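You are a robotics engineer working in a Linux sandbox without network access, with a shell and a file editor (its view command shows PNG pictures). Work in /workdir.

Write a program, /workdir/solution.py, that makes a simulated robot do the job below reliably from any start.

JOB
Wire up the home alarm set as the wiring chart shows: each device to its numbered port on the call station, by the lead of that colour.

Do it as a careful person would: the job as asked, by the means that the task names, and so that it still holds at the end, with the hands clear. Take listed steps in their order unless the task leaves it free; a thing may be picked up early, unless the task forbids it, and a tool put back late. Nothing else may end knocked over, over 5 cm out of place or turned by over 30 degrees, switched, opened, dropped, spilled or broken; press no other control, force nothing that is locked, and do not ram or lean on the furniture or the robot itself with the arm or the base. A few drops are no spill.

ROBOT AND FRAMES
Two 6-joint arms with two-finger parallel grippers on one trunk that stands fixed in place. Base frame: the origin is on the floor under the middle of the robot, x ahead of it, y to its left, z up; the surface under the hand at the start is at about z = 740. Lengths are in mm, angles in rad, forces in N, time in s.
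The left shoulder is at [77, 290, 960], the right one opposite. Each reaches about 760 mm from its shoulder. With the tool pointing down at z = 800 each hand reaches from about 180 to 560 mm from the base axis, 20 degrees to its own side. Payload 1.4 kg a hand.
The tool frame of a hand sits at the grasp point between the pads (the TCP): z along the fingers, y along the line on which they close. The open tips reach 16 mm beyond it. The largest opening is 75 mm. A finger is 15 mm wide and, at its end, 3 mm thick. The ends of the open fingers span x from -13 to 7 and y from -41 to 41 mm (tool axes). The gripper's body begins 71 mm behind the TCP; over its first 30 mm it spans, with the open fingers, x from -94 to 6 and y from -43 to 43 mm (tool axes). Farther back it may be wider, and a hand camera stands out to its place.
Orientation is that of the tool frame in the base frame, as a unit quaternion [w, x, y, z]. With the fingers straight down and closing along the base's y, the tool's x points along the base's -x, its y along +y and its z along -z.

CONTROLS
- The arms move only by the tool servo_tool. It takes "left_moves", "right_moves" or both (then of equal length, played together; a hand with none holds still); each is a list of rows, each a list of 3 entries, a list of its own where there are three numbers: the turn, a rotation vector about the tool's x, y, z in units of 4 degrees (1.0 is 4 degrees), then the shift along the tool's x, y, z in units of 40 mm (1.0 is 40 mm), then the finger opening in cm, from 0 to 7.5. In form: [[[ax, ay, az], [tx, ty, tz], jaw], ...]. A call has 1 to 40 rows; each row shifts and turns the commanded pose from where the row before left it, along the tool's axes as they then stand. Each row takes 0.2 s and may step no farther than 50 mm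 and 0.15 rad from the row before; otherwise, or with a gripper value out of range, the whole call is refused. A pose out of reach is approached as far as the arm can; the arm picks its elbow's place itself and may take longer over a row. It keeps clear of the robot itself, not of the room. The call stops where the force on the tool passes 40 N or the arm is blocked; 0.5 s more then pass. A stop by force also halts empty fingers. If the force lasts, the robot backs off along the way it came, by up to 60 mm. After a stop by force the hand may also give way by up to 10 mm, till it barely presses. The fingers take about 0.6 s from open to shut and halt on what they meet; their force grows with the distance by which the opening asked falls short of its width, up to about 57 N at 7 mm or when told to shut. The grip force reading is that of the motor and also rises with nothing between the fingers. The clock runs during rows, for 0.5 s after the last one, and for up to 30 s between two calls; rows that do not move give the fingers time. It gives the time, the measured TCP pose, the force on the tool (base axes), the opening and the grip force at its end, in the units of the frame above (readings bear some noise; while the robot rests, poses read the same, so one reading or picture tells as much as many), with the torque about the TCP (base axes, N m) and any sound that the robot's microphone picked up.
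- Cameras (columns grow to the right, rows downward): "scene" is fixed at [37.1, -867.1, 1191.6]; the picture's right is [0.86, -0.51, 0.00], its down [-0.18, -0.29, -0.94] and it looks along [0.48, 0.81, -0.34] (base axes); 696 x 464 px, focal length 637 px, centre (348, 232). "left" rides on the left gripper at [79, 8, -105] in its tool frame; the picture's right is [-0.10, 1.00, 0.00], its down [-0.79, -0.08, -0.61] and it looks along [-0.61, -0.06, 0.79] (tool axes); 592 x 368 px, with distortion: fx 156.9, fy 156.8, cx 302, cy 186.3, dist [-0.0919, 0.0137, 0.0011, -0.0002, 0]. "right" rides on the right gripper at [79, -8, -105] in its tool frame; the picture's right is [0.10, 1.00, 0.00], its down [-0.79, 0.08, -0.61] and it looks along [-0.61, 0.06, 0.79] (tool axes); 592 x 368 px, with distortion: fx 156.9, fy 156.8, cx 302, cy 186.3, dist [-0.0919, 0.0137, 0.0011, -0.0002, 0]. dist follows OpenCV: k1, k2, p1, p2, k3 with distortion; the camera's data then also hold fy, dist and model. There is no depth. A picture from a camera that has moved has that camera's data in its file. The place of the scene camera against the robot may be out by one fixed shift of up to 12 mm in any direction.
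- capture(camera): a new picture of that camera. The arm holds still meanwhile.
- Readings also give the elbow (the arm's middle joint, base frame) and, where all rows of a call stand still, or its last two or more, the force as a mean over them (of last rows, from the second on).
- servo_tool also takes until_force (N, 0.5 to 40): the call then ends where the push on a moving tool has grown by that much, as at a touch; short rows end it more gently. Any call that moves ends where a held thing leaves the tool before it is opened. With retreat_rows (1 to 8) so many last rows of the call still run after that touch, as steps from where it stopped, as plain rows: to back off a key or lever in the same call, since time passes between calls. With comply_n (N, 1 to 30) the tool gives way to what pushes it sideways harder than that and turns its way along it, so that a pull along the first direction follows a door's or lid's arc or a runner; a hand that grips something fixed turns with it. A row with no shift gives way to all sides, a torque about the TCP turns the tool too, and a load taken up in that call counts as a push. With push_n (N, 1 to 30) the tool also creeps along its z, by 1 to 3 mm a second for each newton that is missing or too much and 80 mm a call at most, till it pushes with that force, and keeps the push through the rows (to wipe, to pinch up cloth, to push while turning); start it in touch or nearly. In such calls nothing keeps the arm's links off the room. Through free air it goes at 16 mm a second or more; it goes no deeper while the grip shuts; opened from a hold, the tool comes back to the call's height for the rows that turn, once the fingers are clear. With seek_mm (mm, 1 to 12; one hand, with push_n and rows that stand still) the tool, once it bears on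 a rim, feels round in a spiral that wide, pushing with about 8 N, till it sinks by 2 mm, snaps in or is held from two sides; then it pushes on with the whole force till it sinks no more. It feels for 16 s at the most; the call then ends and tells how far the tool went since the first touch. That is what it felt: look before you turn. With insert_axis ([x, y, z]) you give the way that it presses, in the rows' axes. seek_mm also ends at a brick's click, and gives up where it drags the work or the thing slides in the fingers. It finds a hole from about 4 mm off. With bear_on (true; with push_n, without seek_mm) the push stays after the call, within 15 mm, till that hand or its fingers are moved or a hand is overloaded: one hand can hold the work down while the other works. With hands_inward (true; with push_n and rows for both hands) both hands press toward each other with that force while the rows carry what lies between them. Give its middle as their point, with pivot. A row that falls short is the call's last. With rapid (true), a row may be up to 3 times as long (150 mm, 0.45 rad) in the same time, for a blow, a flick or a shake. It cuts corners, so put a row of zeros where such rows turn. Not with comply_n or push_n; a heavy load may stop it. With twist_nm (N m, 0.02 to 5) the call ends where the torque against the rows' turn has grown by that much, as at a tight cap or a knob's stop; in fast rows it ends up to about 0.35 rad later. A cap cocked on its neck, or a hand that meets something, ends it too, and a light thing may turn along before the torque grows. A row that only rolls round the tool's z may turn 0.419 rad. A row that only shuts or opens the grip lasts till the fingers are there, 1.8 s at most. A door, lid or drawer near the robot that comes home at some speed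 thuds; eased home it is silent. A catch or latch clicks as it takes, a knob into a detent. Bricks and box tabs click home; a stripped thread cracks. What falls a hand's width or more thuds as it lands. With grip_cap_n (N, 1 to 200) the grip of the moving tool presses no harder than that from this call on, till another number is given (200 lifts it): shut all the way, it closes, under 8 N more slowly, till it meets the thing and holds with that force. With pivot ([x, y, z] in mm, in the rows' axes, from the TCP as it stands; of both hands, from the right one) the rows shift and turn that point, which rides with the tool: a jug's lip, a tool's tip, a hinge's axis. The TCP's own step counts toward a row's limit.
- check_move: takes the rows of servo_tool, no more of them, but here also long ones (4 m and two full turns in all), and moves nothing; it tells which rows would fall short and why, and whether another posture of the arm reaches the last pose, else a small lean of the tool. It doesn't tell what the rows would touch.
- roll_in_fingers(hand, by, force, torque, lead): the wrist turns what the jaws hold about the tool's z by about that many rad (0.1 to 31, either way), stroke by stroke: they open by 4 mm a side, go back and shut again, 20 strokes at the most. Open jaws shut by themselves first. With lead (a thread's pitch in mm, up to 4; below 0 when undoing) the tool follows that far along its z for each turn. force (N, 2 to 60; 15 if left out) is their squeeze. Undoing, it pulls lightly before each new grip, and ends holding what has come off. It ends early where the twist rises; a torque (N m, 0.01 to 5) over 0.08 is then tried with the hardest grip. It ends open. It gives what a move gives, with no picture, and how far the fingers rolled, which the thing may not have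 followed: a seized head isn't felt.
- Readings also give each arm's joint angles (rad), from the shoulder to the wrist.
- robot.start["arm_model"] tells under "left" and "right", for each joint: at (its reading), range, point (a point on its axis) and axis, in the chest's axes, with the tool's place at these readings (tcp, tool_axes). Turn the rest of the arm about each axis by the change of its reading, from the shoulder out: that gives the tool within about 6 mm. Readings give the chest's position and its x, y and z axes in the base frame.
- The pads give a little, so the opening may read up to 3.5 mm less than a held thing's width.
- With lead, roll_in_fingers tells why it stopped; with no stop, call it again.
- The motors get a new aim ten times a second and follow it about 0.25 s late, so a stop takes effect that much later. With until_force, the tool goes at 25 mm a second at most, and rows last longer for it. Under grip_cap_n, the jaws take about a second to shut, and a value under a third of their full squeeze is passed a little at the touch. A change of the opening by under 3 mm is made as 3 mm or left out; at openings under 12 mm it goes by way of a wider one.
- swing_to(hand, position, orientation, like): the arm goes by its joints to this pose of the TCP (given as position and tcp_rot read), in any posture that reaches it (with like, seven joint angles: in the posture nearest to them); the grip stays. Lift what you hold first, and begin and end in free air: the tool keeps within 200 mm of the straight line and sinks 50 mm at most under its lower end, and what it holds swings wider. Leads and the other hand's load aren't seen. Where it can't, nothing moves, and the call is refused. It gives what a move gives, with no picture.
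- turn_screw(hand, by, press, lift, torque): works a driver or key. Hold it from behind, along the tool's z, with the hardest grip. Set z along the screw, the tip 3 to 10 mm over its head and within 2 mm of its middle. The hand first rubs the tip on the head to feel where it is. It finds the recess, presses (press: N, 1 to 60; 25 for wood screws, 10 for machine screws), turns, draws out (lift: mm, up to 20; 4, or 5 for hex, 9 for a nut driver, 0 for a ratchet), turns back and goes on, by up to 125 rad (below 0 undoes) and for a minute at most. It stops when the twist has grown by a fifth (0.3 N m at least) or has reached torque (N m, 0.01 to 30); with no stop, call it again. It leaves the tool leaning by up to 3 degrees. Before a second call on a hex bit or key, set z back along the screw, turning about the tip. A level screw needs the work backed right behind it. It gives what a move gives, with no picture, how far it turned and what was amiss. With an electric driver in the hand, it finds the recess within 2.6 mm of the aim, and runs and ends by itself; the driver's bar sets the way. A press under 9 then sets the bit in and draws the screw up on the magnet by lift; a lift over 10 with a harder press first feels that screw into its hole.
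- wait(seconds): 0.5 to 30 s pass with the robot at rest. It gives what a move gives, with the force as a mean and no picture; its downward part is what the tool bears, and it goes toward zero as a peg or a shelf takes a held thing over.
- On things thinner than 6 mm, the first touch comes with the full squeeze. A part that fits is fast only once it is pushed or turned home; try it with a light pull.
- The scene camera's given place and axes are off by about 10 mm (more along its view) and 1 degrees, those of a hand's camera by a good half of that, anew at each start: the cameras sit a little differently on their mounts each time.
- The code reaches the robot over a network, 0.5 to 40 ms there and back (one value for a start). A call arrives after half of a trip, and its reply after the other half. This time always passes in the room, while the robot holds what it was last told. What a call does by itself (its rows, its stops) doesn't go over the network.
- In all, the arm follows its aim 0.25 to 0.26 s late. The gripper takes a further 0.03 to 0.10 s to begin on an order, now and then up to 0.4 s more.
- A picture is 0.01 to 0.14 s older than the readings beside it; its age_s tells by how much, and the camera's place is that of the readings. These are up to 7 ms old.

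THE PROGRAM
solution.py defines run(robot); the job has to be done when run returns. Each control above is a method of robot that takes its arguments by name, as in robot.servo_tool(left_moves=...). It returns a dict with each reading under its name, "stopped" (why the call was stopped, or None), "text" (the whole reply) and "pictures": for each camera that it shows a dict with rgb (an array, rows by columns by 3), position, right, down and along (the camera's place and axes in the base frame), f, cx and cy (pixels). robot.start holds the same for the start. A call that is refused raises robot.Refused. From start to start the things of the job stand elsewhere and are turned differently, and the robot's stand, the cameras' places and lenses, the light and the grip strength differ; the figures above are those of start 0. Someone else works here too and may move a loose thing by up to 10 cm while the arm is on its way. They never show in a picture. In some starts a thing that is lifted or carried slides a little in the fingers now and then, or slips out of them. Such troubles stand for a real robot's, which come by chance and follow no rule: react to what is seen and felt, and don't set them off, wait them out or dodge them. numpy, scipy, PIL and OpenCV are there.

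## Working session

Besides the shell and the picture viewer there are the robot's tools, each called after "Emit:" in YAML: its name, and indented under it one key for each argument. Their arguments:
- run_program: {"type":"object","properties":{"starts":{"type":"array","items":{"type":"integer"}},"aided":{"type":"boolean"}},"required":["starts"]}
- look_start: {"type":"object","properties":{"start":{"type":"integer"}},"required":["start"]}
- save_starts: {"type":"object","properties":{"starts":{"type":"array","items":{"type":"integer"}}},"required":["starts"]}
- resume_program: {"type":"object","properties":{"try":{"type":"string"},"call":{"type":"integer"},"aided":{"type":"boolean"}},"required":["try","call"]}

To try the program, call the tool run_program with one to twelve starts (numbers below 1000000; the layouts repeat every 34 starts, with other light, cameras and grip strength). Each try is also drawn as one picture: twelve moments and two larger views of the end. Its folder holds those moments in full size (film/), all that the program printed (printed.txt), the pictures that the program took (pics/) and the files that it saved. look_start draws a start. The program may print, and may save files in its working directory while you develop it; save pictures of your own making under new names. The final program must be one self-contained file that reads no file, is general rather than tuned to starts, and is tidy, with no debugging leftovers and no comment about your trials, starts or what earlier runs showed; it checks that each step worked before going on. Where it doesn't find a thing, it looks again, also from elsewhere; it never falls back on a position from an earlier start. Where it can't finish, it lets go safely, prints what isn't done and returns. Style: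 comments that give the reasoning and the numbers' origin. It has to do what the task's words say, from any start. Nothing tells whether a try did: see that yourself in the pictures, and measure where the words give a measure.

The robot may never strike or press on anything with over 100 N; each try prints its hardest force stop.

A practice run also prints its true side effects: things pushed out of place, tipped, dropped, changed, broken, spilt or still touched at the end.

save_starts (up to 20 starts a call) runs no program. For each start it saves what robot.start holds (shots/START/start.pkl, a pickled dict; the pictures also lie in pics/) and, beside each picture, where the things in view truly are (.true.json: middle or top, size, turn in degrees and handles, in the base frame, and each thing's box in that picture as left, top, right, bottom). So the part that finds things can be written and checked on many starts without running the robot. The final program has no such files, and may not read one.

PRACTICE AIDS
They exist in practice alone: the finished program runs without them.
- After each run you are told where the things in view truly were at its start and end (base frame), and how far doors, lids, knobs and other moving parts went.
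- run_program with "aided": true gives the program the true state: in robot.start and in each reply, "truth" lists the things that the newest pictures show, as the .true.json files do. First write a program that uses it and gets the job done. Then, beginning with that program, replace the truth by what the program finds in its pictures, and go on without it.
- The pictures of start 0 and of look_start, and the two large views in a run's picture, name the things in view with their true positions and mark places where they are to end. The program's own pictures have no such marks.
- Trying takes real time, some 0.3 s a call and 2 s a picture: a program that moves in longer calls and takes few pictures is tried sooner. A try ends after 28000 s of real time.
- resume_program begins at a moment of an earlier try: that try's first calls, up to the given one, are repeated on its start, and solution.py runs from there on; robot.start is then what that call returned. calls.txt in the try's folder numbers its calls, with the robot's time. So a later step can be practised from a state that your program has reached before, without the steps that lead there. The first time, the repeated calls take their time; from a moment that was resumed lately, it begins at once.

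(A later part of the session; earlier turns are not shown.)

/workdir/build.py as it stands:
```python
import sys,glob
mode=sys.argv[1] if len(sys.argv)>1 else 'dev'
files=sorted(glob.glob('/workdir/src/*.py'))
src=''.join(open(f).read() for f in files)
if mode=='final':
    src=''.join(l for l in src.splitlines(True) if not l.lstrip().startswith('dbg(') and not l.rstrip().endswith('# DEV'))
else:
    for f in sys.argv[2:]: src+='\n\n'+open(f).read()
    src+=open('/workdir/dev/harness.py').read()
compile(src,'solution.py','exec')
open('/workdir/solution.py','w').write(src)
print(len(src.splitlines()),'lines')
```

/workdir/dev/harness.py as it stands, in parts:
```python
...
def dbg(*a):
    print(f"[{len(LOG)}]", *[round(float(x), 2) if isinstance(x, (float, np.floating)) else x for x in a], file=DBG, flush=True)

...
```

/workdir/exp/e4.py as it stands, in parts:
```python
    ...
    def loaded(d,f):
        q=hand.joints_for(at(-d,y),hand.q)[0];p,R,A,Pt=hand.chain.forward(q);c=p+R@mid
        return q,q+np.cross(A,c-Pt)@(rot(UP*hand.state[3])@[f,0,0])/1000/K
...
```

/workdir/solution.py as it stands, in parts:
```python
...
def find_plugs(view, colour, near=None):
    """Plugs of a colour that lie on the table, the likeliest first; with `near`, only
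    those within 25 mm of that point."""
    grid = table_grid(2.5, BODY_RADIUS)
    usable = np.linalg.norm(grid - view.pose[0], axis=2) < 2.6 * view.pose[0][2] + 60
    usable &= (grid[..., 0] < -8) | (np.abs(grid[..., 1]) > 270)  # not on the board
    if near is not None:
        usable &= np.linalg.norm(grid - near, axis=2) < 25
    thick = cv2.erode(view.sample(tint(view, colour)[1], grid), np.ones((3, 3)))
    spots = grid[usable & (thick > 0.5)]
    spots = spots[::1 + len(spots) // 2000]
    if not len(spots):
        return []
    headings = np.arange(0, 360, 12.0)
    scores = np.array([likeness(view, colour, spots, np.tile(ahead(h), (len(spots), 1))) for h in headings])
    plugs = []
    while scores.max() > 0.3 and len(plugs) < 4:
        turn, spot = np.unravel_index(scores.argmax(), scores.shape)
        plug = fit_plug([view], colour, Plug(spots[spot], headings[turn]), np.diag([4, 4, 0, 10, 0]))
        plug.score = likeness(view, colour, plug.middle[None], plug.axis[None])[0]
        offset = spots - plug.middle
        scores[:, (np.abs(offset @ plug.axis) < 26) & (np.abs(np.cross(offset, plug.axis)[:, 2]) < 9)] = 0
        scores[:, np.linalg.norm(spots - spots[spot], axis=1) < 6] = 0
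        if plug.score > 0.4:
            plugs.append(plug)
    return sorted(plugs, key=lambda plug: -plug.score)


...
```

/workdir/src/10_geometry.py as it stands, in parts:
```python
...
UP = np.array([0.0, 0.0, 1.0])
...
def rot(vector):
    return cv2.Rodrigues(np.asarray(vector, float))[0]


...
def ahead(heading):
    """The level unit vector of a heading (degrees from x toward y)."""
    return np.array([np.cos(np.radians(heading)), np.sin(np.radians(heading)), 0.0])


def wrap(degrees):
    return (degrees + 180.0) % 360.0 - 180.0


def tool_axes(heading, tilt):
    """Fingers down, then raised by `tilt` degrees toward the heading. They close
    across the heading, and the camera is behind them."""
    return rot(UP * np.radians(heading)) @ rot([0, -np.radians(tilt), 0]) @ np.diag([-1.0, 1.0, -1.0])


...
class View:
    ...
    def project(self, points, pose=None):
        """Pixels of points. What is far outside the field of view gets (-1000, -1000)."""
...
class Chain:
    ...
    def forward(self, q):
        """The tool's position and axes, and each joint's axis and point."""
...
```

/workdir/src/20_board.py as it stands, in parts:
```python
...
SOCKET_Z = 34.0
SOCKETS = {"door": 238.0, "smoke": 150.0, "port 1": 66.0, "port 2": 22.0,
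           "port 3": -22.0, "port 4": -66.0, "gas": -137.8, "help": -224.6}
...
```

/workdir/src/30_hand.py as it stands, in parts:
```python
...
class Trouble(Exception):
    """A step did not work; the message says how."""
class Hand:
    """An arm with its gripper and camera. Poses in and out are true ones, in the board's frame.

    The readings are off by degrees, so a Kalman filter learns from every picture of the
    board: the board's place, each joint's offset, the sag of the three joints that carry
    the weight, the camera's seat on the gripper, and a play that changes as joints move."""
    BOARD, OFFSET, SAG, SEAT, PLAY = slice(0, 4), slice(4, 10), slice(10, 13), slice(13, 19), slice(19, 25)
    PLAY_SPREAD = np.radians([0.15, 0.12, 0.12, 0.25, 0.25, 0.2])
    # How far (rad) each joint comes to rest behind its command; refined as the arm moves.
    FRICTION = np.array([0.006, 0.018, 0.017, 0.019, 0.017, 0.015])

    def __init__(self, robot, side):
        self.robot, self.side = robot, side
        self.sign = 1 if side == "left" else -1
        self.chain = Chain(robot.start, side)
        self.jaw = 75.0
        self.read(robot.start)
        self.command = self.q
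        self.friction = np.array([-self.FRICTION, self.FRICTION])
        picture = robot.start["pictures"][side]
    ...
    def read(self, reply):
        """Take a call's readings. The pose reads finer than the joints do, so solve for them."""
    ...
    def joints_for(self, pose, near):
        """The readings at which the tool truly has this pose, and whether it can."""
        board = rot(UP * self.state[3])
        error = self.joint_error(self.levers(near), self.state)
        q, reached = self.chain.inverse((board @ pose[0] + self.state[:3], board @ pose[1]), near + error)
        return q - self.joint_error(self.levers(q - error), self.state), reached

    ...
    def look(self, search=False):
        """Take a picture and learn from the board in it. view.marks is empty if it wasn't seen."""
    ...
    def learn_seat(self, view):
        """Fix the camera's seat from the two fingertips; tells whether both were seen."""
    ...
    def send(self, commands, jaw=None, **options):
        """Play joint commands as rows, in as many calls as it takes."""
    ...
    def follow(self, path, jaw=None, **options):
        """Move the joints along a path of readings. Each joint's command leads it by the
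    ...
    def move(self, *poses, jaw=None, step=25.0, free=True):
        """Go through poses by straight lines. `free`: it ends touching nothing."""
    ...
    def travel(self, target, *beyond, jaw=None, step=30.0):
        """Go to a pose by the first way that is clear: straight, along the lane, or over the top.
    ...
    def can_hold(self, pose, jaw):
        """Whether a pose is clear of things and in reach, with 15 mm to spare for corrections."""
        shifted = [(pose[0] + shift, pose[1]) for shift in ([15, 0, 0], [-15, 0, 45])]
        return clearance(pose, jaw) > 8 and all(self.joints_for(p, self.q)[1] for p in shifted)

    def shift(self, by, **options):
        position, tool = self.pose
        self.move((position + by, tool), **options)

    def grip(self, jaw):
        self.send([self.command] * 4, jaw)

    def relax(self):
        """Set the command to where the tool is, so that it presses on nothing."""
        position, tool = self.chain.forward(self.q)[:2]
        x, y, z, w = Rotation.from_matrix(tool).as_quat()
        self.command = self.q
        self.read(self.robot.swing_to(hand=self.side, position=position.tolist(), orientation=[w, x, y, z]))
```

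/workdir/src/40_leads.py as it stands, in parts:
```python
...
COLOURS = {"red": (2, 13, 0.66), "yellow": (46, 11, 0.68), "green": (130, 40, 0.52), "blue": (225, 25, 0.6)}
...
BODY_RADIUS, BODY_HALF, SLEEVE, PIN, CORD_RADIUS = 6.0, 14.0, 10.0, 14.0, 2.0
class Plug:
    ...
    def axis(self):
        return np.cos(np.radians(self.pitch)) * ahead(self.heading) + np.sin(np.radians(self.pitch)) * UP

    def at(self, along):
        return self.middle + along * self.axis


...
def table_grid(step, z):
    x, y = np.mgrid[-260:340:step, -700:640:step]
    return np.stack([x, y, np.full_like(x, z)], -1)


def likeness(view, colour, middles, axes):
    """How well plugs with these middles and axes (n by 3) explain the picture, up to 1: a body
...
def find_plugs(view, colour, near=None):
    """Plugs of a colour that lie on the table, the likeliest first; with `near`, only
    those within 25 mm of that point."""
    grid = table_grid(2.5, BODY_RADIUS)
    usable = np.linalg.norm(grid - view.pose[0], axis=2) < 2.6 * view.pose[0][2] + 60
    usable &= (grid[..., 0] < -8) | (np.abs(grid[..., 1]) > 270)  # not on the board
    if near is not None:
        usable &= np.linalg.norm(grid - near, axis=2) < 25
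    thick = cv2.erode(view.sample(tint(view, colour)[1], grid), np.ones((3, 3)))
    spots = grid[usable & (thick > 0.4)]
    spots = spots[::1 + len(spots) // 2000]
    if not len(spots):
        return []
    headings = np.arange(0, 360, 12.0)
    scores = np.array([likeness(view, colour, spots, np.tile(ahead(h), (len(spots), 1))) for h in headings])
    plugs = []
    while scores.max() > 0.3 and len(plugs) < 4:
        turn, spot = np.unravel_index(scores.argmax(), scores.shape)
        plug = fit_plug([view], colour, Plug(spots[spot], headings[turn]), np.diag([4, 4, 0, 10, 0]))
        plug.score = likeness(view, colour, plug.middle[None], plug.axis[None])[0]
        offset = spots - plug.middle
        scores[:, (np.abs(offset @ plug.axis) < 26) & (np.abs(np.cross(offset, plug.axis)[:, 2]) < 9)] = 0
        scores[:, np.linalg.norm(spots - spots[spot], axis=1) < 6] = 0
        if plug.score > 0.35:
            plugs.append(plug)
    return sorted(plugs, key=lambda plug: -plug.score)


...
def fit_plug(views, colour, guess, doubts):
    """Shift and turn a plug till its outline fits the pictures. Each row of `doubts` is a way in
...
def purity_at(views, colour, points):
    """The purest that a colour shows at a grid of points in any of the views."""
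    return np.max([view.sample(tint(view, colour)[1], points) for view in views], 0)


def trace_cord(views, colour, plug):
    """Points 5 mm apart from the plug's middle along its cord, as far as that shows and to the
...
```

```bash
cd /workdir && python - <<'E'
p='/workdir/src/40_leads.py';s=open(p).read()
s=s.replace("x, y = np.mgrid[-260:340:step, -700:640:step]","x, y = np.mgrid[-250:340:step, -515:560:step]")
s=s.replace("if plug.score > 0.35:","if plug.score > 0.4:")
open(p,'w').write(s)
p='/workdir/src/30_hand.py';s=open(p).read()
s=s.replace('''    def grip(self, jaw):''','''    def loaded(self, pose, point, force):
        """The command at which the hand keeps a pose while a point of it (tool frame) exerts a force."""
        q = self.joints_for(pose, self.q)[0]
        position, tool, axes, points = self.chain.forward(q)
        torques = np.cross(axes, position + tool @ point - points) @ (rot(UP * self.state[3]) @ force) / 1000
        return q + torques / self.STIFFNESS

    def tool_way(self, way, command):
        """A direction in the axes that the rows have at a command."""
        return (rot(UP * self.state[3]) @ way @ self.chain.forward(command)[1]).tolist()

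    def grip(self, jaw):''')
s=s.replace('''    FRICTION = np.array([0.006, 0.018, 0.017, 0.019, 0.017, 0.015])
''','''    FRICTION = np.array([0.006, 0.018, 0.017, 0.019, 0.017, 0.015])
    STIFFNESS = np.array([80.0, 80.0, 80.0, 10.0, 10.0, 10.0])  # N m for each rad of that lag
''')
open(p,'w').write(s)
E
cat > src/50_job.py <<'E'


# ------------------------------------------------------------------ the job

# The wiring chart, with the hand on whose side each lead and its sockets are.
WIRING = [("left", "red", "smoke", "port 1"), ("left", "green", "door", "port 2"),
          ("right", "yellow", "gas", "port 4"), ("right", "blue", "help", "port 3")]

# At this tilt the gripper's nose clears the gas alarm, and the camera still clears the table.
TILT = 45.0
LEVEL = tool_axes(0, TILT)
FORWARD = ahead(0)
JAW = 30.0  # the opening round a plug: 9 mm to spare a side, and clear of the next plug


def pose_at(x, y, z, heading, tilt):
    return np.array([x, y, z], float), tool_axes(heading, tilt)


def grasp_pose(plug, z):
    """The fingers take the back of the body, so that they stay clear of the socket's face."""
    return pose_at(*plug.at(-13)[:2], z, plug.heading, TILT)


def cluttered(views, colour, point, heading, own_width):
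    """Whether another cord or plug lies where the fingers come down round a point."""
    along, aside = np.mgrid[-12:13:2.0, -20:21:2.0]
    points = np.r_[point[:2], 3] + along[..., None] * ahead(heading) + aside[..., None] * ahead(heading + 90)
    return any(np.sum((purity_at(views, other, points) > 0.4) & (np.abs(aside) >= own_width * (other == colour))) > 3
               for other in COLOURS)


class Fitter:
    """One hand and the sockets that it has filled."""

    def __init__(self, robot, side):
        self.hand = Hand(robot, side)
        self.filled = {}

    def pose(self, x, y, z, heading, tilt):
        """A pose given for the left hand, mirrored for the right one."""
        return pose_at(x, self.hand.sign * y, z, self.hand.sign * heading, tilt)

    def park(self):
        position, tool = self.pose(-200, 380, 230, 0, 10)
        self.hand.travel((position - [0, self.hand.state[1], 0], tool), step=40)

    def find_board(self):
        """Find the board, then look at it from several postures, so that the joints' errors show."""
        hand = self.hand
        for place in ((-140, 70, 125, 0, 40), (-170, 20, 140, 0, 35), (-150, 150, 150, -15, 30), (-130, 0, 110, 5, 45)):
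            hand.move(self.pose(*place), jaw=40, step=40)
            if hand.look(search=True).marks:
                break
        else:
            raise Trouble(f"the {hand.side} hand's camera does not find the alarm set")
        for place in ((-100, 50, 95, 15, 45), (-130, 190, 110, -25, 35)):
            hand.move(self.pose(*place), step=40)
            hand.look()
        for place in ((-170, 100, 90, -10, 5), (-150, 30, 80, 0, 5), (-160, 180, 80, -20, 0)):
            hand.move(self.pose(*place), step=40)
            if hand.learn_seat(hand.look()):
                break
        dbg('board', hand.side, hand.state[:3], np.degrees(hand.state[3]), hand.state[13:16])

    # ---- finding a lead

    def survey(self, colour):
        """The lead's loose plugs, the inner one first, and the views that were taken."""
        seated = [[-BODY_HALF, SOCKETS[socket], SOCKET_Z] for socket, c in self.filled.items() if c == colour]
        views, found, plugs = [], [], []
        for place in ((-110, 280, 130, 0, 0), (10, 380, 150, 0, 15), (-125, 130, 120, 0, 0),
                      (-70, 390, 120, 10, 5), (60, 420, 110, 0, 25), (-150, 240, 100, 15, 0)):
            if not self.hand.can_hold(self.pose(*place), 75):
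                continue
            self.hand.travel(self.pose(*place), jaw=75, step=40)
            view = self.hand.look()
            views.append(view)
            for plug in find_plugs(view, colour):
                if all(np.linalg.norm(view.project(plug.middle) - view.project(np.array(s))) > 12 for s in seated):
                    plug.view = view
                    found.append(plug)
            plugs = []
            for plug in sorted(found, key=lambda plug: -plug.score):
                plug.cord = trace_cord(views, colour, plug)
                if len(plug.cord) > 12 and all(np.linalg.norm(plug.middle - p.middle) > 12 for p in plugs):
                    plugs.append(plug)
            sure = [plug for plug in plugs if plug.score > 0.6][:2 - len(seated)]
            if len(sure) == 2 - len(seated) or sure and len(views) > 1:
                plugs = sure
                break
        dbg('survey', colour, len(views), [(p.middle[:2].round(), round(p.heading), round(float(p.score), 2), len(p.cord)) for p in plugs])
        if not plugs:
            raise Trouble(f"no loose {colour} plug is in sight")
        return sorted(plugs[:2 - len(seated)], key=lambda plug: self.hand.sign * plug.middle[1]), views

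    def handy(self, colour, plug, views):
        """Whether a plug can be taken as it lies, for a socket."""
        return (abs(plug.heading) < 70 and self.hand.can_hold(grasp_pose(plug, 18), JAW)
                and not cluttered(views, colour, plug.at(-7), plug.heading, 11))

    # ---- taking hold

    def close_on(self, position, tool):
        """Lower the open fingers onto the table and shut them there. Pressing would jam them."""
        hand = self.hand
        hand.move((np.r_[position[:2], 28], tool), step=10)
        hand.look()
        hand.move((np.r_[position[:2], 16], tool), step=4, free=False)
        hand.shift(0.8 * UP, free=False)
        hand.grip(0)
        dbg('closed', hand.width, hand.pose[0] - np.r_[position[:2], 0], hand.force)

    def pick(self, colour, plug):
        """Take a plug from the table. Returns where it is in the hand's level frame."""
        hand = self.hand
        hand.travel(grasp_pose(plug, 90), grasp_pose(plug, 55), jaw=JAW)
        view = hand.look()
        again = find_plugs(view, colour, plug.middle)
        dbg('hover', len(view.marks), [((p.middle - plug.middle)[:2], round(wrap(p.heading - plug.heading)), round(float(p.score), 2)) for p in again])
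        if not again or np.linalg.norm(again[0].middle - plug.middle) > 12 or abs(wrap(again[0].heading - plug.heading)) > 15:
            raise Trouble(f"the {colour} plug is no longer where it was seen")
        plug = fit_plug([plug.view, view], colour, plug, np.diag([4, 4, 0, 10, 0]))
        self.close_on(*grasp_pose(plug, 0))
        if not 8 < hand.width < 13:
            raise Trouble(f"the fingers missed the {colour} plug")
        hand.look()
        position, tool = hand.pose
        frame = tool @ LEVEL.T
        middle = (plug.middle - position) @ frame * [1, 0, 1]
        held = Plug(middle, 0, np.degrees(np.arcsin((plug.axis @ frame)[2])))
        dbg('held', held.middle, held.pitch)
        hand.shift(65 * UP, step=15)
        return held

    def tow(self, colour, plug, views):
        """Drag a lead by its cord till this plug lies on free table before the board, pointing at it."""
        hand = self.hand
        tied = [SOCKETS[socket] for socket, c in self.filled.items() if c == colour]
        # A loose lead is taken near its middle, so that both plugs follow.
        best = 8 if tied else 28
        choices = [(abs(k - best) + tilt / 5 + abs(skew) / 8, k, tilt, skew) for k in range(1, len(plug.cord) - 1, 2)
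                   for tilt in (10, 25, 42) for skew in (0, -20, 20, 180)]
        for _, k, tilt, skew in sorted(choices):
            way = plug.cord[k - 1] - plug.cord[k + 1]
            heading = np.degrees(np.arctan2(way[1], way[0]))
            tool = tool_axes(heading + skew, tilt)
            position = np.r_[(plug.cord[k] - tool @ [7 if tilt > 15 else 3, 0, 16])[:2], 18]
            if hand.can_hold((position, tool), JAW) and not cluttered(views, colour, plug.cord[k], heading + skew, 11 if k < 7 else 8):
                break
        else:
            raise Trouble(f"the {colour} lead cannot be taken anywhere")
        turn = rot(UP * np.radians(-plug.heading))
        others = [other for other in COLOURS if other != colour]
        x, y = np.mgrid[-120:-30:3.0, -60:60:3.0]

        def cost(spot):
            crowd = sum(np.sum(purity_at(views, other, np.stack([x, y + spot, 0 * x], -1)) > 0.4) for other in others)
            return 5 * crowd + abs(spot - (tied[0] + hand.sign * 80 if tied else hand.sign * 330))

        spots = tied[0] + hand.sign * np.arange(-120, 130, 20) if tied else hand.sign * np.arange(230, 400, 20)
        spot = np.array([-75, min(spots, key=cost), BODY_RADIUS])
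        # The plug's twin lies beside it: it is the lead's middle that goes to the spot.
        goal = spot + turn @ (position - plug.middle)
        if not tied:
            goal[1] = spot[1] + turn[1] @ (position - plug.cord[-1])
        goal[0] = max(goal[0], -215)
        dbg('tow', colour, k, tilt, skew, position, goal)
        hand.travel((position + 70 * UP, tool), (position + 37 * UP, tool), jaw=JAW)
        view = hand.look()
        across = np.arange(-12, 12.1, 1.0)[:, None] * ahead(heading + 90)
        shown = purity_at([view], colour, plug.cord[k - 1:k + 2] + across[:, None]).mean(1)
        dbg('cord', shown.max(), np.average(across, 0, shown ** 4 + 1e-9))
        if shown.max() < 0.4:
            raise Trouble(f"the {colour} cord is no longer where it was seen")
        self.close_on(position + np.average(across, 0, shown ** 4), tool)
        hand.look()  # DEV
        hand.shift(30 * UP, step=10)
        end = turn @ tool_axes(heading + skew, min(tilt, 15))
        hand.travel((goal + [25, 0, 30], end), (goal + 5 * UP, end), step=12)
        hand.look()  # DEV
        hand.grip(JAW)
        hand.shift(55 * UP, step=15)

    # ---- plugging in

    def insert(self, colour, socket, held):
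        hand = self.hand
        aim = np.array([0.0, SOCKETS[socket], SOCKET_Z])
        tool = tool_axes(0, TILT - held.pitch)
        middle, pin = held.middle @ LEVEL, held.at(BODY_HALF + PIN) @ LEVEL

        def sunk(depth, up=0.0):
            return aim + [depth, 0, up] - tool @ pin, tool

        def tip():
            return hand.pose[0] + hand.pose[1] @ pin - aim

        hand.travel(sunk(-45, 45), sunk(-20), step=22)
        for depth in (-10, -3):
            hand.look()
            dbg('tip', tip(), hand.width)
            hand.move(sunk(depth), step=4)
        hand.look()
        dbg('tip', tip())
        hand.move(sunk(6), step=3, free=False)
        dbg('tip', tip(), hand.force)
        for depth, force in ((6, 4), (6, 7), (8, 10), (9, 13)):
            command = hand.loaded(sunk(depth), middle, force * FORWARD)
            hand.send([(hand.command + command) / 2, command, command])
        dbg('tip', tip(), hand.force)
        if tip()[0] < 5.5:
            hand.relax()
            hand.look()  # DEV
            raise Trouble(f"the {colour} plug missed the {socket} socket")
        ramp = [hand.loaded(sunk(9 + 0.2 * (force - 13)), middle, force * FORWARD) for force in (15, 17.5, 20, 22)]
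        hand.send(ramp + ramp[-1:] * 8, push_n=22, bear_on=True, insert_axis=hand.tool_way(FORWARD, ramp[-1]))
        dbg('pushed', tip(), hand.force, hand.reply.get('heard'))
        hand.relax()
        dbg('relaxed', tip(), hand.force)
        hand.grip(JAW)
        hand.shift([-15, 0, 45], step=12)

    def gap(self, colour, socket):
        """How much bare pin shows between a plug and its socket; None if no plug is there."""
        y = SOCKETS[socket]
        self.hand.travel(pose_at(-60, y + 45 * self.hand.sign, 95, -25 * self.hand.sign, 25), jaw=75)
        view = self.hand.look()
        plug = fit_plug([view], colour, Plug([-BODY_HALF - 3, y, SOCKET_Z], 0), np.diag([6, 1, 1, 0, 0]))
        score = likeness(view, colour, plug.middle[None], plug.axis[None])[0]
        dbg('gap', socket, plug.middle - [-BODY_HALF, y, SOCKET_Z], score, len(view.marks))
        return -BODY_HALF - plug.middle[0] if score > 0.35 else None

    def let_go(self):
        """After any trouble: stop pressing, lay down what is held, and rise."""
        hand = self.hand
        hand.relax()
        position, tool = hand.pose
        if hand.jaw == 0 and hand.width > 1 and position[2] > 25:
            x = min(position[0], LANE) if abs(position[1]) < 300 else position[0]
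            hand.move((np.r_[x, position[1:]], tool), (np.array([x - 10, position[1], 24]), tool), step=12, free=False)
        hand.grip(max(hand.jaw, JAW))
        hand.shift(max(0, 85 - hand.pose[0][2]) * UP, step=15)

    def connect(self, colour, socket):
        for _ in range(8):
            try:
                plugs, views = self.survey(colour)
                loose = colour not in self.filled.values()
                handy = [plug for plug in plugs if self.handy(colour, plug, views)]
                # From farther back, the lead's other end would be drawn round the board's corner.
                if not handy or loose and max(plug.middle[0] for plug in plugs) > 25:
                    self.tow(colour, plugs[0], views)
                    continue
                self.insert(colour, socket, self.pick(colour, handy[0]))
                if self.gap(colour, socket) is not None:
                    self.filled[socket] = colour
                    return
            except Trouble as trouble:
                print(f"{trouble}; trying again")
                dbg('TROUBLE', trouble)
                self.let_go()


def run(robot):
    fitters = {side: Fitter(robot, side) for side in ("left", "right")}
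    fitters["right"].park()
    for side, fitter in fitters.items():
        fitter.find_board()
        for hand, colour, *sockets in WIRING:
            for socket in sockets if hand == side else ():
                fitter.connect(colour, socket)
        fitter.park()
    print("filled:", [len(fitter.filled) for fitter in fitters.values()])
E
python build.py dev
```

```text
1013 lines
```

Emit:
run_program:
  starts: [0,2]
  aided: true

```text
start 0: the program ran to its end; ended at 339 s after 277 calls; force stops 1, the hardest at 40 N; side effects: none; picture: runs/014_start0/film.png
truly, at the start (base frame, mm): green lead middle [483.0, 311.0, 743.0]; green plug middle [567.0, 359.0, 746.0], turned -57.0 degrees; red lead middle [293.0, 310.0, 742.0]; red plug middle [402.0, 301.0, 746.0], turned -109.0 degrees; red plug middle [385.0, 251.0, 746.0], turned -109.0 degrees; yellow lead middle [296.0, -213.0, 742.0]; yellow plug middle [405.0, -217.0, 746.0], turned -105.0 degrees; yellow plug middle [391.0, -267.0, 746.0], turned -105.0 degrees; blue lead middle [517.0, -450.0, 743.0]; blue plug middle [618.0, -407.0, 746.0], turned -81.0 degrees; blue plug middle [626.0, -458.0, 746.0], turned -81.0 degrees
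truly, at the end (base frame, mm): green lead middle [385.0, 128.0, 767.0]; green plug middle [458.0, 22.0, 774.0], turned -91.0 degrees; green plug middle [458.0, 237.0, 774.0], turned -89.0 degrees; red lead middle [367.0, 109.0, 758.0]; red plug middle [463.0, 66.0, 774.0], turned -90.0 degrees; red plug middle [463.0, 150.0, 774.0], turned -90.0 degrees; yellow lead middle [366.0, -101.0, 759.0]; yellow plug middle [463.0, -138.0, 774.0], turned -90.0 degrees; yellow plug middle [463.0, -66.0, 774.0], turned -90.0 degrees; blue lead middle [385.0, -123.0, 766.0]; blue plug middle [463.0, -225.0, 774.0], turned -90.0 degrees; blue plug middle [463.0, -22.0, 774.0], turned -90.0 degrees; medicine cup middle [370.0, -540.0, 760.0], turned -90.0 degrees; mist baffle middle [475.0, -530.0, 754.0], turned -90.0 degrees; air filter middle [395.0, -640.0, 754.0], turned -90.0 degrees; chestnut bar middle [495.0, 680.0, 748.0], turned -2.0 degrees
filled: [4, 4]

start 2: the program ran to its end; ended at 716 s after 580 calls; force stops 0; side effects: none; picture: runs/014_start2/film.png
truly, at the start (base frame, mm): green lead middle [514.0, 317.0, 743.0]; green plug middle [618.0, 349.0, 746.0], turned -86.0 degrees; green plug middle [621.0, 297.0, 746.0], turned -86.0 degrees; red lead middle [372.0, 275.0, 743.0]; red plug middle [472.0, 318.0, 746.0], turned -80.0 degrees; red plug middle [481.0, 267.0, 746.0], turned -80.0 degrees; yellow lead middle [392.0, -420.0, 743.0]; yellow plug middle [485.0, -364.0, 746.0], turned -73.0 degrees; yellow plug middle [500.0, -414.0, 746.0], turned -73.0 degrees; blue lead middle [546.0, -480.0, 743.0]; blue plug middle [654.0, -493.0, 746.0], turned -111.0 degrees; blue plug middle [635.0, -541.0, 746.0], turned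 -111.0 degrees; chestnut bar middle [495.0, 630.0, 748.0], turned -2.0 degrees
truly, at the end (base frame, mm): green lead middle [386.0, 80.0, 766.0]; green plug middle [463.0, -28.0, 774.0], turned -90.0 degrees; green plug middle [463.0, 188.0, 774.0], turned -90.0 degrees; red lead middle [364.0, 58.0, 757.0]; red plug middle [463.0, 16.0, 774.0], turned -90.0 degrees; red plug middle [456.0, 100.0, 773.0], turned -89.0 degrees; yellow lead middle [381.0, -126.0, 758.0]; yellow plug middle [463.0, -116.0, 774.0], turned -89.0 degrees; yellow plug middle [463.0, -188.0, 774.0], turned -90.0 degrees; blue lead middle [383.0, -173.0, 768.0]; blue plug middle [458.0, -274.0, 774.0], turned -92.0 degrees; blue plug middle [463.0, -72.0, 774.0], turned -90.0 degrees; medicine cup middle [370.0, -590.0, 760.0], turned -90.0 degrees; mist baffle middle [475.0, -580.0, 754.0], turned -90.0 degrees; air filter middle [395.0, -690.0, 754.0], turned -90.0 degrees; chestnut bar middle [495.0, 630.0, 748.0], turned -2.0 degrees
the green plug missed the door socket; trying again
the green plug missed the door socket; trying again
the green plug missed the door socket; trying again
the yellow plug missed the gas socket; trying again
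the yellow plug is no longer where it was seen; trying again
the blue plug missed the port 3 socket; trying again
filled: [4, 4]
```

```bash
cd /workdir && cat runs/014_start0/dbg.txt | cut -c1-220
```

```text
[9] board left [484.1   1.4 738.9] 0.39 [ 1.  -4.3  6.7]
[11] survey red 1 [(array([-77., 303.]), -18, 0.89, 38), (array([-93., 253.]), -19, 0.88, 38)]
[13] hover 5 [(array([-1.1, -0.6]), 0, 0.84)]
[18] closed 10.2 [-3.2 -0.7 17.8] [-1.   1.1 -0.6]
[19] held [ 15.1   0.  -11.9] 0.58
[22] tip [-23.   -4.5  -1.5] 10.2
[24] tip [-9.7  0.5  0.1] 10.2
[26] tip [-5.3  0.2 -3.2]
[27] tip [ 0.4 -0.3 -2. ] [-7.6  1.5  4.4]
[31] tip [7.5 0.6 2.8] [-12.7   0.6  -0.4]
[32]   ! servo_tool None | heard: snap
[32] pushed [19.3  0.9  3. ] [-31.    2.    3.1] snap
[33] relaxed [14.1  0.6 -0.3] [-4.1 -0.5  2.6]
[37] gap smoke [11.1 -6.9 -8.6] 0.92 7
[39] survey red 1 [(array([-77., 304.]), -18, 0.88, 38)]
[41] hover 5 [(array([ 0.6, -1.8]), 0, 0.78)]
[46] closed 10.5 [ 1.7  0.5 20.3] [-1.  -0.1  0.2]
[47] held [ 11.8  -0.  -14. ] -0.1
[50] tip [-23.7  -1.2  -0.9] 10.5
[52] tip [-6.5 -2.1  3.7] 10.5
[54] tip [-4.4  1.1 -1.2]
[55] tip [-0.2  1.  -1.8] [-8.1  3.6  4.3]
[59] tip [7.9 0.9 2.7] [-14.9   1.7  -1.9]
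[60]   ! servo_tool None | heard: snap
[60] pushed [17.3  1.6  2.6] [-30.4   4.5   3.2] snap
[61] relaxed [11.9  0.5 -0.1] [-2.7  0.   2.4]
[65] gap port 1 [ 8.6 -6.  -7. ] 0.93 9
[69] survey green 2 [(array([ 89., 356.]), 32, 0.78, 38), (array([119., 312.]), 33, 0.74, 38)]
[69] tow green 31 42 0 [-33.4 281.3  18. ] [-215.   307.5   18. ]
[71] cord 0.95 [-0.  -0.1  0. ]
[76] closed 0.0 [-1.7 -0.9 18.5] [2.1 1.  0.4]
[84] survey green 1 [(array([-61., 305.]), 26, 0.92, 38), (array([-53., 341.]), 16, 0.9, 38)]
[86] hover 4 [(array([0.7, 2.1]), -1, 0.75)]
[91] closed 10.2 [-3.4  0.9 18.9] [ 2.7 -0.1  0.6]
[92] held [ 16.5  -0.  -12. ] 1.41
[95] tip [-11.7  -2.    6.1] 10.2
[97] tip [-3.8 -0.4  6.1] 10.2
[99] tip [0.8 0.6 0.3]
[100] tip [ 4.  -0.1 -1.6] [-8.8 -0.3  4.5]
[104]   ! servo_tool stopped in row 3 (left hand): the arm was blocked; the commanded pose is now the measured one | stops so far: 1
[104] tip [7.7 0.2 1.3] [ 0.5 -0.2  0. ]
[105]   ! servo_tool stopped in row 7 (left hand): the force on the tool passed its limit at 40 N (the readings are from after the stop); the commanded pose is now the measured one | stops so far: 2, the hardest at 40 N
[105] pushed [10.3  0.4 -2.7] [-1.7  0.1  2.7] None
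[106] relaxed [ 9.4 -0.1 -3.5] [-2.9 -0.4  3.2]
[110] gap door [ 4.8 -5.3 -7.9] 0.85 5
[112] survey green 1 [(array([-49., 338.]), 31, 0.89, 38)]
[114] hover 0 [(array([0.1, 2.6]), 0, 0.75), (array([-20.8, -13.9]), -178, 0.41)]
[119] closed 10.2 [ 2.8 -0.  19.5] [-1.5  0.5 -0.2]
[120] held [ 10.5   0.  -13.5] -0.34
[123] tip [-23.6  -0.2  -1.5] 10.2
[125] tip [-8.  -2.   1.1] 10.2
[127] tip [-3.8  0.9 -0.6]
[128] tip [ 0.9  0.3 -1.2] [-6.4  4.5  2.3]
[132] tip [9.  1.1 3. ] [-12.6   0.8  -0.9]
[133] pushed [14.2  1.6  3.1] [-28.5   4.7   2.8] None
[134] relaxed [8.9 0.1 0.9] [-2.2  1.2  2.6]
[138] gap port 2 [ 2.4 -2.9 -5.5] 0.81 11
[147] board right [486.9   0.2 738.1] -0.32 [-5.   5.1  1.7]
[149] survey yellow 1 [(array([ -86., -266.]), -15, 0.98, 38), (array([ -73., -216.]), -16, 0.97, 38)]
[151] hover 10 [(array([ 1.7, -1.1]), 1, 0.88)]
[156] closed 10.2 [ 0.5 -1.7 19. ] [-1.4 -0.6  0. ]
[157] held [ 12.3   0.  -12.9] -0.38
[160] tip [-22.4  -1.1  -2. ] 10.2
[162] tip [-10.3   1.5   0.9] 10.2
[164] tip [-4.2 -1.  -1.8]
[165] tip [-0.  -0.2 -1.8] [-8.  -2.3  4.2]
[169] tip [ 9.1 -0.4  2.2] [-13.6  -1.   -1.4]
[170]   ! servo_tool None | heard: snap stops so far: 2, the hardest at 40 N
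[170] pushed [18.2 -0.8  2.5] [-30.7  -3.    1.7] snap
[171] relaxed [12.9 -0.1 -0.5] [-2.8 -0.3  3.1]
[175] gap gas [-0.2  0.3 -0.5] 0.94 7
[177] survey yellow 1 [(array([ -82., -265.]), -39, 1.0, 38)]
[179] hover 4 [(array([ 0.6, -1. ]), 0, 0.93)]
[184] closed 10.5 [-0.4  0.5 18.5] [ 0.6 -1.9 -0.3]
[185] held [ 13.7   0.  -12.4] -0.38
[188] tip [-22.5   2.1  -0.8] 10.5
[190] tip [-9.7  1.4  1.6] 10.5
[192] tip [-4.4  0.7 -1.1]
[193] tip [ 2.6  0.2 -0.5] [-6.3 -3.6  2.7]
[197] tip [ 8.  -0.2  1.4] [-13.6  -0.9  -2. ]
[198]   ! servo_tool None | heard: snap stops so far: 2, the hardest at 40 N
[198] pushed [20.  -0.5  3. ] [-28.5  -5.4   2.9] snap
[199] relaxed [14.9  0.3  0.4] [-4.1 -1.1  2.8]
[203] gap port 4 [-0.1  0.2 -1.1] 1.0 4
[207] survey blue 2 [(array([ 147., -458.]), 8, 0.91, 38), (array([ 138., -407.]), 9, 0.9, 38)]
[207] tow blue 27 10 0 [   5.4 -426.8   18. ] [-209.5 -303.9   18. ]
[209] cord 1.0 [ 0.2 -1.   0. ]
[214] closed 2.5 [ 0.7 -1.2 18.5] [-2.   0.4  1.7]
[222] survey blue 1 [(array([ -67., -326.]), -14, 0.99, 37), (array([ -66., -393.]), -17, 0.95, 37)]
[224] hover 4 [(array([-0.7, -0.1]), 0, 0.96)]
[229] closed 10.2 [-8.  -1.2 18.5] [ 2.5  0.5 -0.3]
[230] held [ 20.5   0.  -11.7] 1.97
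[233] tip [-12.9   2.1   5.3] 10.2
[235] tip [-0.7  4.7  5.7] 10.2
[237] tip [-0.9  1.8  2.9]
[238] tip [ 2.4  0.4 -4.3] [-6.9  0.6  2.3]
[242] tip [11.1  0.5  2.1] [-16.1  -0.2  -1.7]
[243]   ! servo_tool stopped in row 12 (right hand): the arm was blocked; the commanded pose is now the measured one | heard: snap stops so far: 3, the hardest at 40 N
[243] pushed [14.2  1.   0. ] [-0.6 -0.3  0.4] snap
[244] relaxed [12.6  2.3 -1.3] [ 0.7  0.9 -1.9]
[248] gap help [11.9  7.3 -9. ] 1.0 4
[250] survey blue 1 [(array([ -65., -390.]), -44, 0.96, 38)]
[252] hover 0 [(array([ 1.4, -1.9]), 0, 0.91)]
[257] closed 10.5 [ 2.  -0.5 19.3] [-0.9  0.5  0.8]
[258] held [ 11.2  -0.  -13.3] -0.1
[261] tip [-20.7  -0.6  -1.1] 10.5
[263] tip [-10.9   2.1   1.3] 10.5
[265] tip [-3.7 -0.1 -0.1]
[266] tip [ 2.9  0.  -0.7] [-6.7 -5.1  2.2]
[270] tip [ 8.3 -0.8  1.5] [-11.6   0.7  -3.2]
[271]   ! servo_tool None | heard: snap stops so far: 3, the hardest at 40 N
[271] pushed [19.9 -1.3  2.7] [-30.1  -5.2   2.5] snap
[272] relaxed [15.  -0.1  0.6] [-2.1  0.   3. ]
[276] gap port 3 [12.4  7.4 -9.2] 0.98 5
[277] cpu 15
```

View /workdir/runs/014_start0/film.png

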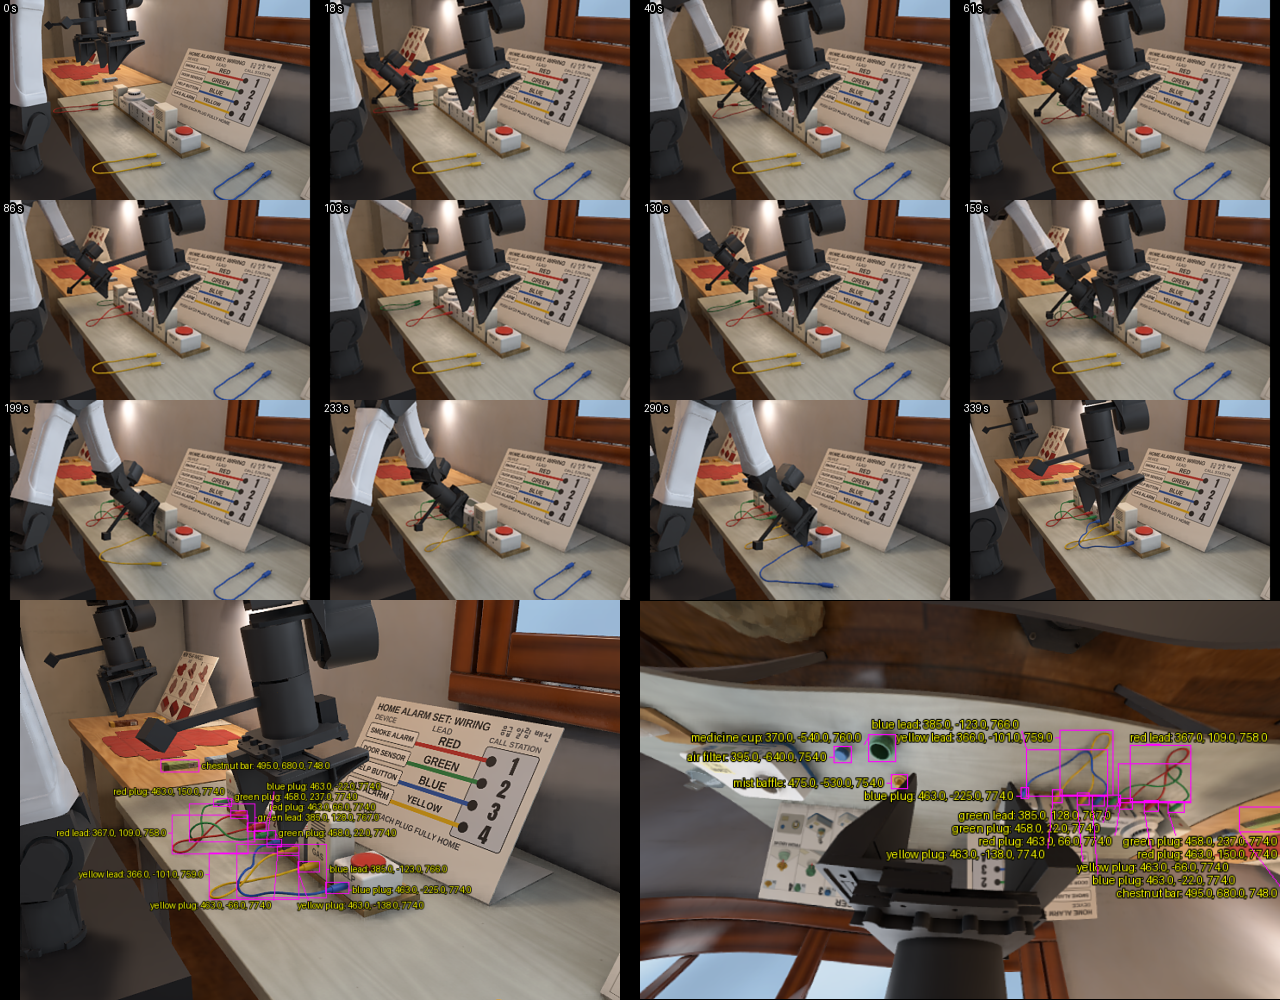

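```bash
cd /workdir && grep -v "hover\|closed\|relaxed" runs/014_start2/dbg.txt | cut -c1-170 | sed 's/array//g; s/the commanded pose is now the measured one//' | awk '/tip/{printf "%s ", $0; next}{print}' | cut -c1-330
```

```text
[9] board left [469.1 -51.1 737.9] 0.02 [-2.3 -0.1  5.1]
[13] survey red 2 [(([  3., 317.]), 10, 0.98, 38), (([ -5., 368.]), 10, 0.96, 38)]
[13] tow red 27 10 0 [-128.9  292.9   18. ] [-209.4  309.8   18. ]
[15] cord 1.02 [ 0.1 -0.4  0. ]
[28] survey red 1 [(([-32., 358.]), 5, 0.92, 38), (([-57., 309.]), 6, 0.92, 38)]
[36] held [ 21.1  -0.  -10.5] 2.7
[39] tip [-13.4  -2.6   7.4] 10.2 [41] tip [-8.4  3.4  0. ] 10.2 [43] tip [ 0.2 -2.7  1.9] [44] tip [ 4.1  1.1 -0.1] [-9.7  1.9  4.7] [48] tip [10.4  2.   4.5] [-18.3   2.9  -1.9] [49]   ! servo_tool stopped in row 12 (left hand): the arm was blocked;  | stops so far: 1
[49] pushed [8.6 0.4 2.1] [-0.5 -1.9 -0.1] None
[54] gap smoke [-0.3 -1.7 -6.2] 0.95 7
[58] survey red 2 [(([-31., 363.]), 44, 1.0, 38)]
[58] tow red 9 10 0 [-62.7 331.9  18. ] [-119.8  230.    18. ]
[60] cord 0.98 [-0.3  0.3  0. ]
[73] survey red 1 [(([-71., 242.]), 23, 0.99, 38)]
[81] held [ 12.9   0.  -12.9] -0.12
[84] tip [-23.7   0.2  -2.9] 10.5 [86] tip [-9.1 -0.5 -0.3] 10.5 [88] tip [-2.1  0.4  0. ] [89] tip [ 0.6  0.5 -1.7] [-6.1  3.6  3.1] [93] tip [10.   2.8  2.4] [-12.5   2.5  -2.7] [94]   ! servo_tool None | heard: snap stops so far: 1
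[94] pushed [18.9  5.   2.9] [-29.4   6.1   3.7] snap
[99] gap port 1 [ 15.4 -10.2 -12.3] 0.96 9
[103] survey green 2 [(([131., 346.]), 3, 0.89, 38), (([125., 397.]), 5, 0.87, 38)]
[103] tow green 27 10 0 [ -2.3 332.1  18. ] [-209.3  309.9   18. ]
[105] cord 1.0 [-0.   0.2  0. ]
[118] survey green 1 [(([-59., 364.]), 4, 0.91, 38), (([-66., 320.]), 6, 0.89, 38)]
[126] held [ 18.4  -0.  -15.2] 2.24
[129] tip [-9.9 -5.2  8.6] 10.2 [131] tip [-4.9  2.   5.4] 10.2 [133] tip [-5.2  0.1 -2.9] [134] tip [ 2.  -2.8 -7.2] [-10.5   1.9   2.4] [138] tip [ 4.9 -1.7 -4.4] [-17.9   0.1  -1.4] [140] TROUBLE the green plug missed the door socket
[146] survey green 1 [(([-59., 359.]), 19, 0.92, 38), (([-83., 239.]), -10, 0.92, 38)]
[154] held [ 12.9   0.  -12.4] 0.22
[157] tip [-22.3  -3.6  -2.2] 10.2 [159] tip [-10.6  -1.   -0.8] 10.2 [161] tip [-3.5  0.9 -1.5] [162] tip [ 0.3 -1.4 -5.1] [-6.7  0.9  1.9] [166] tip [ 3.9  0.1 -2.2] [-16.6   0.2   0. ] [168] TROUBLE the green plug missed the door socket
[174] survey green 1 [(([-62., 356.]), 18, 0.93, 38), (([-83., 243.]), -7, 0.92, 38)]
[182] held [ 14.2  -0.  -11.5] 0.33
[185] tip [-18.5  -4.   -1. ] 10.5 [187] tip [-10.9  -1.9  -2.5] 10.5 [189] tip [-4.2 -0.8 -1.8] [190] tip [ 0.   1.2 -4.4] [-5.9  0.1  2.2] [194] tip [ 3.6  2.1 -1.4] [-16.9   2.2   3. ] [196] TROUBLE the green plug missed the door socket
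[202] survey green 1 [(([-65., 354.]), 19, 0.93, 38), (([-82., 245.]), -6, 0.92, 38)]
[210] held [ 11.4   0.  -11. ] -0.22
[213] tip [-22.3  -2.6  -3.1] 10.2 [215] tip [-11.4  -2.9  -0.4] 10.2 [217] tip [-2.6  1.5 -1.1] [218] tip [ 2.   0.8 -1.7] [-11.2   1.5   7.3] [222]   ! servo_tool stopped in row 3 (left hand): the arm was blocked;  | stops so far: 2
[222] tip [ 5.7 -0.   0.2] [-0.8 -1.1  1.3] [223]   ! servo_tool None | heard: snap stops so far: 2
[223] pushed [20.5  1.6  3.2] [-29.5   1.5   7. ] snap
[228] gap door [10.4 -6.1 -8.4] 0.89 5
[230] survey green 1 [(([-64., 353.]), 29, 0.96, 38)]
[238] held [ 12.6  -0.  -11.2] -0.03
[241] tip [-20.6  -0.7  -1.4] 10.5 [243] tip [-8.7 -4.1  3. ] 10.5 [245] tip [-3.9  1.5  0.5] [246] tip [ 1.  -0.5 -0.8] [-6.4  5.8  3.3] [250] tip [11.2  3.4  2.6] [-13.    1.4  -2.1] [251]   ! servo_tool None | heard: snap stops so far: 2
[251] pushed [20.2  5.5  2.8] [-27.5   5.9   2. ] snap
[256] gap port 2 [10.2 -5.5 -7.1] 0.88 9
[265] board right [466.6 -42.5 739.7] -0.12 [-0.   3.9  3.6]
[269] survey yellow 2 [(([  23., -364.]), 17, 1.01, 38), (([   7., -315.]), 17, 1.01, 38)]
[277] held [ 12.    0.  -12.9] -0.26
[280] tip [-23.2  -3.2  -5.4] 10.2 [282] tip [-7.1 -5.6  0.6] 10.2 [284] tip [-3.7 -1.9 -2.3] [285] tip [-2.4 -6.7 -8.4] [-5.9 -1.8  2.5] [289] tip [ 1.4 -9.2 -5.2] [-13.9  -0.1   0.4] [291] TROUBLE the yellow plug missed the gas socket
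[297] survey yellow 1 [(([ -79., -148.]), 31, 1.0, 38), (([ -91., -269.]), -43, 0.98, 38)]
[299] TROUBLE the yellow plug is no longer where it was seen
[304] survey yellow 1 [(([ -79., -147.]), 31, 1.0, 38), (([ -91., -268.]), -42, 0.99, 38)]
[312] held [ 16.4  -0.  -11.3] 0.38
[315] tip [-21.2   4.   -2.7] 10.5 [317] tip [-8.8 -0.7  2. ] 10.5 [319] tip [-3.4 -1.9 -1.2] [320] tip [ 0.  -0.1 -2.8] [-8.9 -1.6  4.9] [324] tip [10.4 -2.8  4.6] [-12.2  -1.   -1.3] [325]   ! servo_tool None | heard: snap stops so far: 2
[325] pushed [19.9 -4.   5.1] [-30.5  -2.2   5.7] snap
[330] gap gas [ 1.   0.8 -1.2] 0.97 7
[332] survey yellow 1 [(([ -88., -256.]), -74, 0.99, 38)]
[332] tow yellow 7 10 0 [ -96.9 -221.9   18. ] [-109.8 -216.8   18. ]
[334] cord 1.0 [-0.9 -0.2  0. ]
[347] survey yellow 1 [(([ -89., -241.]), -71, 1.0, 38)]
[347] tow yellow 7 10 0 [ -99.5 -208.1   18. ] [-109.8 -216.8   18. ]
[349] cord 0.97 [-0.4 -0.1  0. ]
[362] survey yellow 1 [(([ -92., -241.]), -73, 0.99, 38)]
[362] tow yellow 7 10 0 [-101.3 -207.8   18. ] [-109.8 -216.8   18. ]
[364] cord 0.99 [-0.4 -0.1  0. ]
[377] survey yellow 1 [(([ -90., -240.]), -71, 0.99, 38)]
[377] tow yellow 7 10 0 [-100.5 -206.7   18. ] [-109.8 -216.8   18. ]
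[379] cord 0.98 [-0.5 -0.1  0. ]
[392] survey yellow 1 [(([ -90., -239.]), -72, 1.0, 38)]
[392] tow yellow 7 10 0 [ -99.7 -205.8   18. ] [-109.8 -216.8   18. ]
[394] cord 0.98 [-0.5 -0.1  0. ]
[407] survey yellow 1 [(([ -89., -241.]), -71, 0.99, 38)]
[407] tow yellow 7 10 0 [ -99.7 -207.8   18. ] [-109.8 -216.8   18. ]
[409] cord 0.98 [-0.6 -0.2  0. ]
[422] survey yellow 1 [(([ -88., -239.]), -70, 1.01, 38)]
[430] held [ 14.3   0.  -12. ] -0.06
[433] tip [-20.5   0.8  -2.1] 10.5 [435] tip [-8.9  3.5  0. ] 10.5 [437] tip [-3.8  0.5 -2.2] [438] tip [ 0.8 -0.3 -1.3] [-6.9 -3.7  4.3] [442] tip [11.  -2.2  4.1] [-10.9  -2.   -3.2] [443]   ! servo_tool None | heard: snap stops so far: 2
[443] pushed [20.1 -3.9  5.1] [-29.2  -4.    4.8] snap
[448] gap port 4 [ 0.4  1.1 -1.4] 1.0 6
[452] survey blue 2 [(([ 175., -440.]), -20, 0.96, 38), (([ 157., -489.]), -20, 0.93, 38)]
[452] tow blue 27 10 0 [  49.  -392.3   18. ] [-209.6 -304.8   18. ]
[454] cord 1.02 [-0.6 -1.6  0. ]
[467] survey blue 1 [(([ -61., -389.]), -18, 0.99, 38), (([ -65., -329.]), -15, 0.94, 38)]
[475] held [ 20.5   0.  -10.9] 2.81
[478] tip [-11.1  -0.3   6. ] 10.5 [480] tip [-4.8  0.6  6.3] 10.5 [482] tip [ 3.2 -0.6 -0.6] [483] tip [ 3.9  0.  -1. ] [-7.  -0.4  1.6] [487]   ! servo_tool stopped in row 3 (right hand): the arm was blocked;  | stops so far: 3
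[487] tip [7.7 0.2 0.8] [-0.2  1.3 -0.4] [488]   ! servo_tool stopped in row 10 (right hand): the arm was blocked;  | stops so far: 4
[488] pushed [11.2 -0.  -3.3] [-1.   1.1  1.4] None
[493] gap help [ 6.3  7.  -8.9] 0.99 5
[495] survey blue 1 [(([ -59., -387.]), -42, 0.93, 38)]
[503] held [ 11.   -0.  -12.8] -0.15
[506] tip [-22.5  -0.9  -5.1] 10.5 [508] tip [-9.   3.4 -0.4] 10.5 [510] tip [-3.2 -1.7 -2.2] [511] tip [-1.9 -0.9 -6.7] [-6.  -3.4  1.6] [515] tip [ 2.1 -3.4 -3.9] [-15.9  -2.1  -1.7] [517] TROUBLE the blue plug missed the port 3 socket
[523] survey blue 1 [(([-85., -25.]), 55, 0.96, 38)]
[523] tow blue 13 10 0 [-116.5  -80.9   18. ] [-138.7 -310.6   18. ]
[525] cord 1.0 [ 3.6 -2.1  0. ]
[538] survey blue 1 [(([ -95., -164.]), 84, 1.01, 38)]
[538] tow blue 7 10 0 [ -97.3 -198.4   18. ] [-109.7 -306.1   18. ]
[540] cord 1.01 [-3.7 -0.4  0. ]
[553] survey blue 1 [(([ -65., -298.]), -4, 0.97, 38)]
[561] held [ 15.4   0.  -11.8] 0.52
[564] tip [-23.3   2.4  -1.5] 10.2 [566] tip [-9.   2.2  2.8] 10.2 [568] tip [-5.3 -1.3 -1.6] [569] tip [ 0.9 -0.4 -1.8] [-8.6 -4.2  5.6] [573] tip [ 7.7 -2.9  2.5] [-11.4  -1.3  -2. ] [574]   ! servo_tool None | heard: snap stops so far: 4
[574] pushed [19.9 -4.8  3.5] [-29.   -6.1   3.8] snap
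[579] gap port 3 [ 9.1  5.7 -6.7] 0.97 7
[580] cpu 32
```

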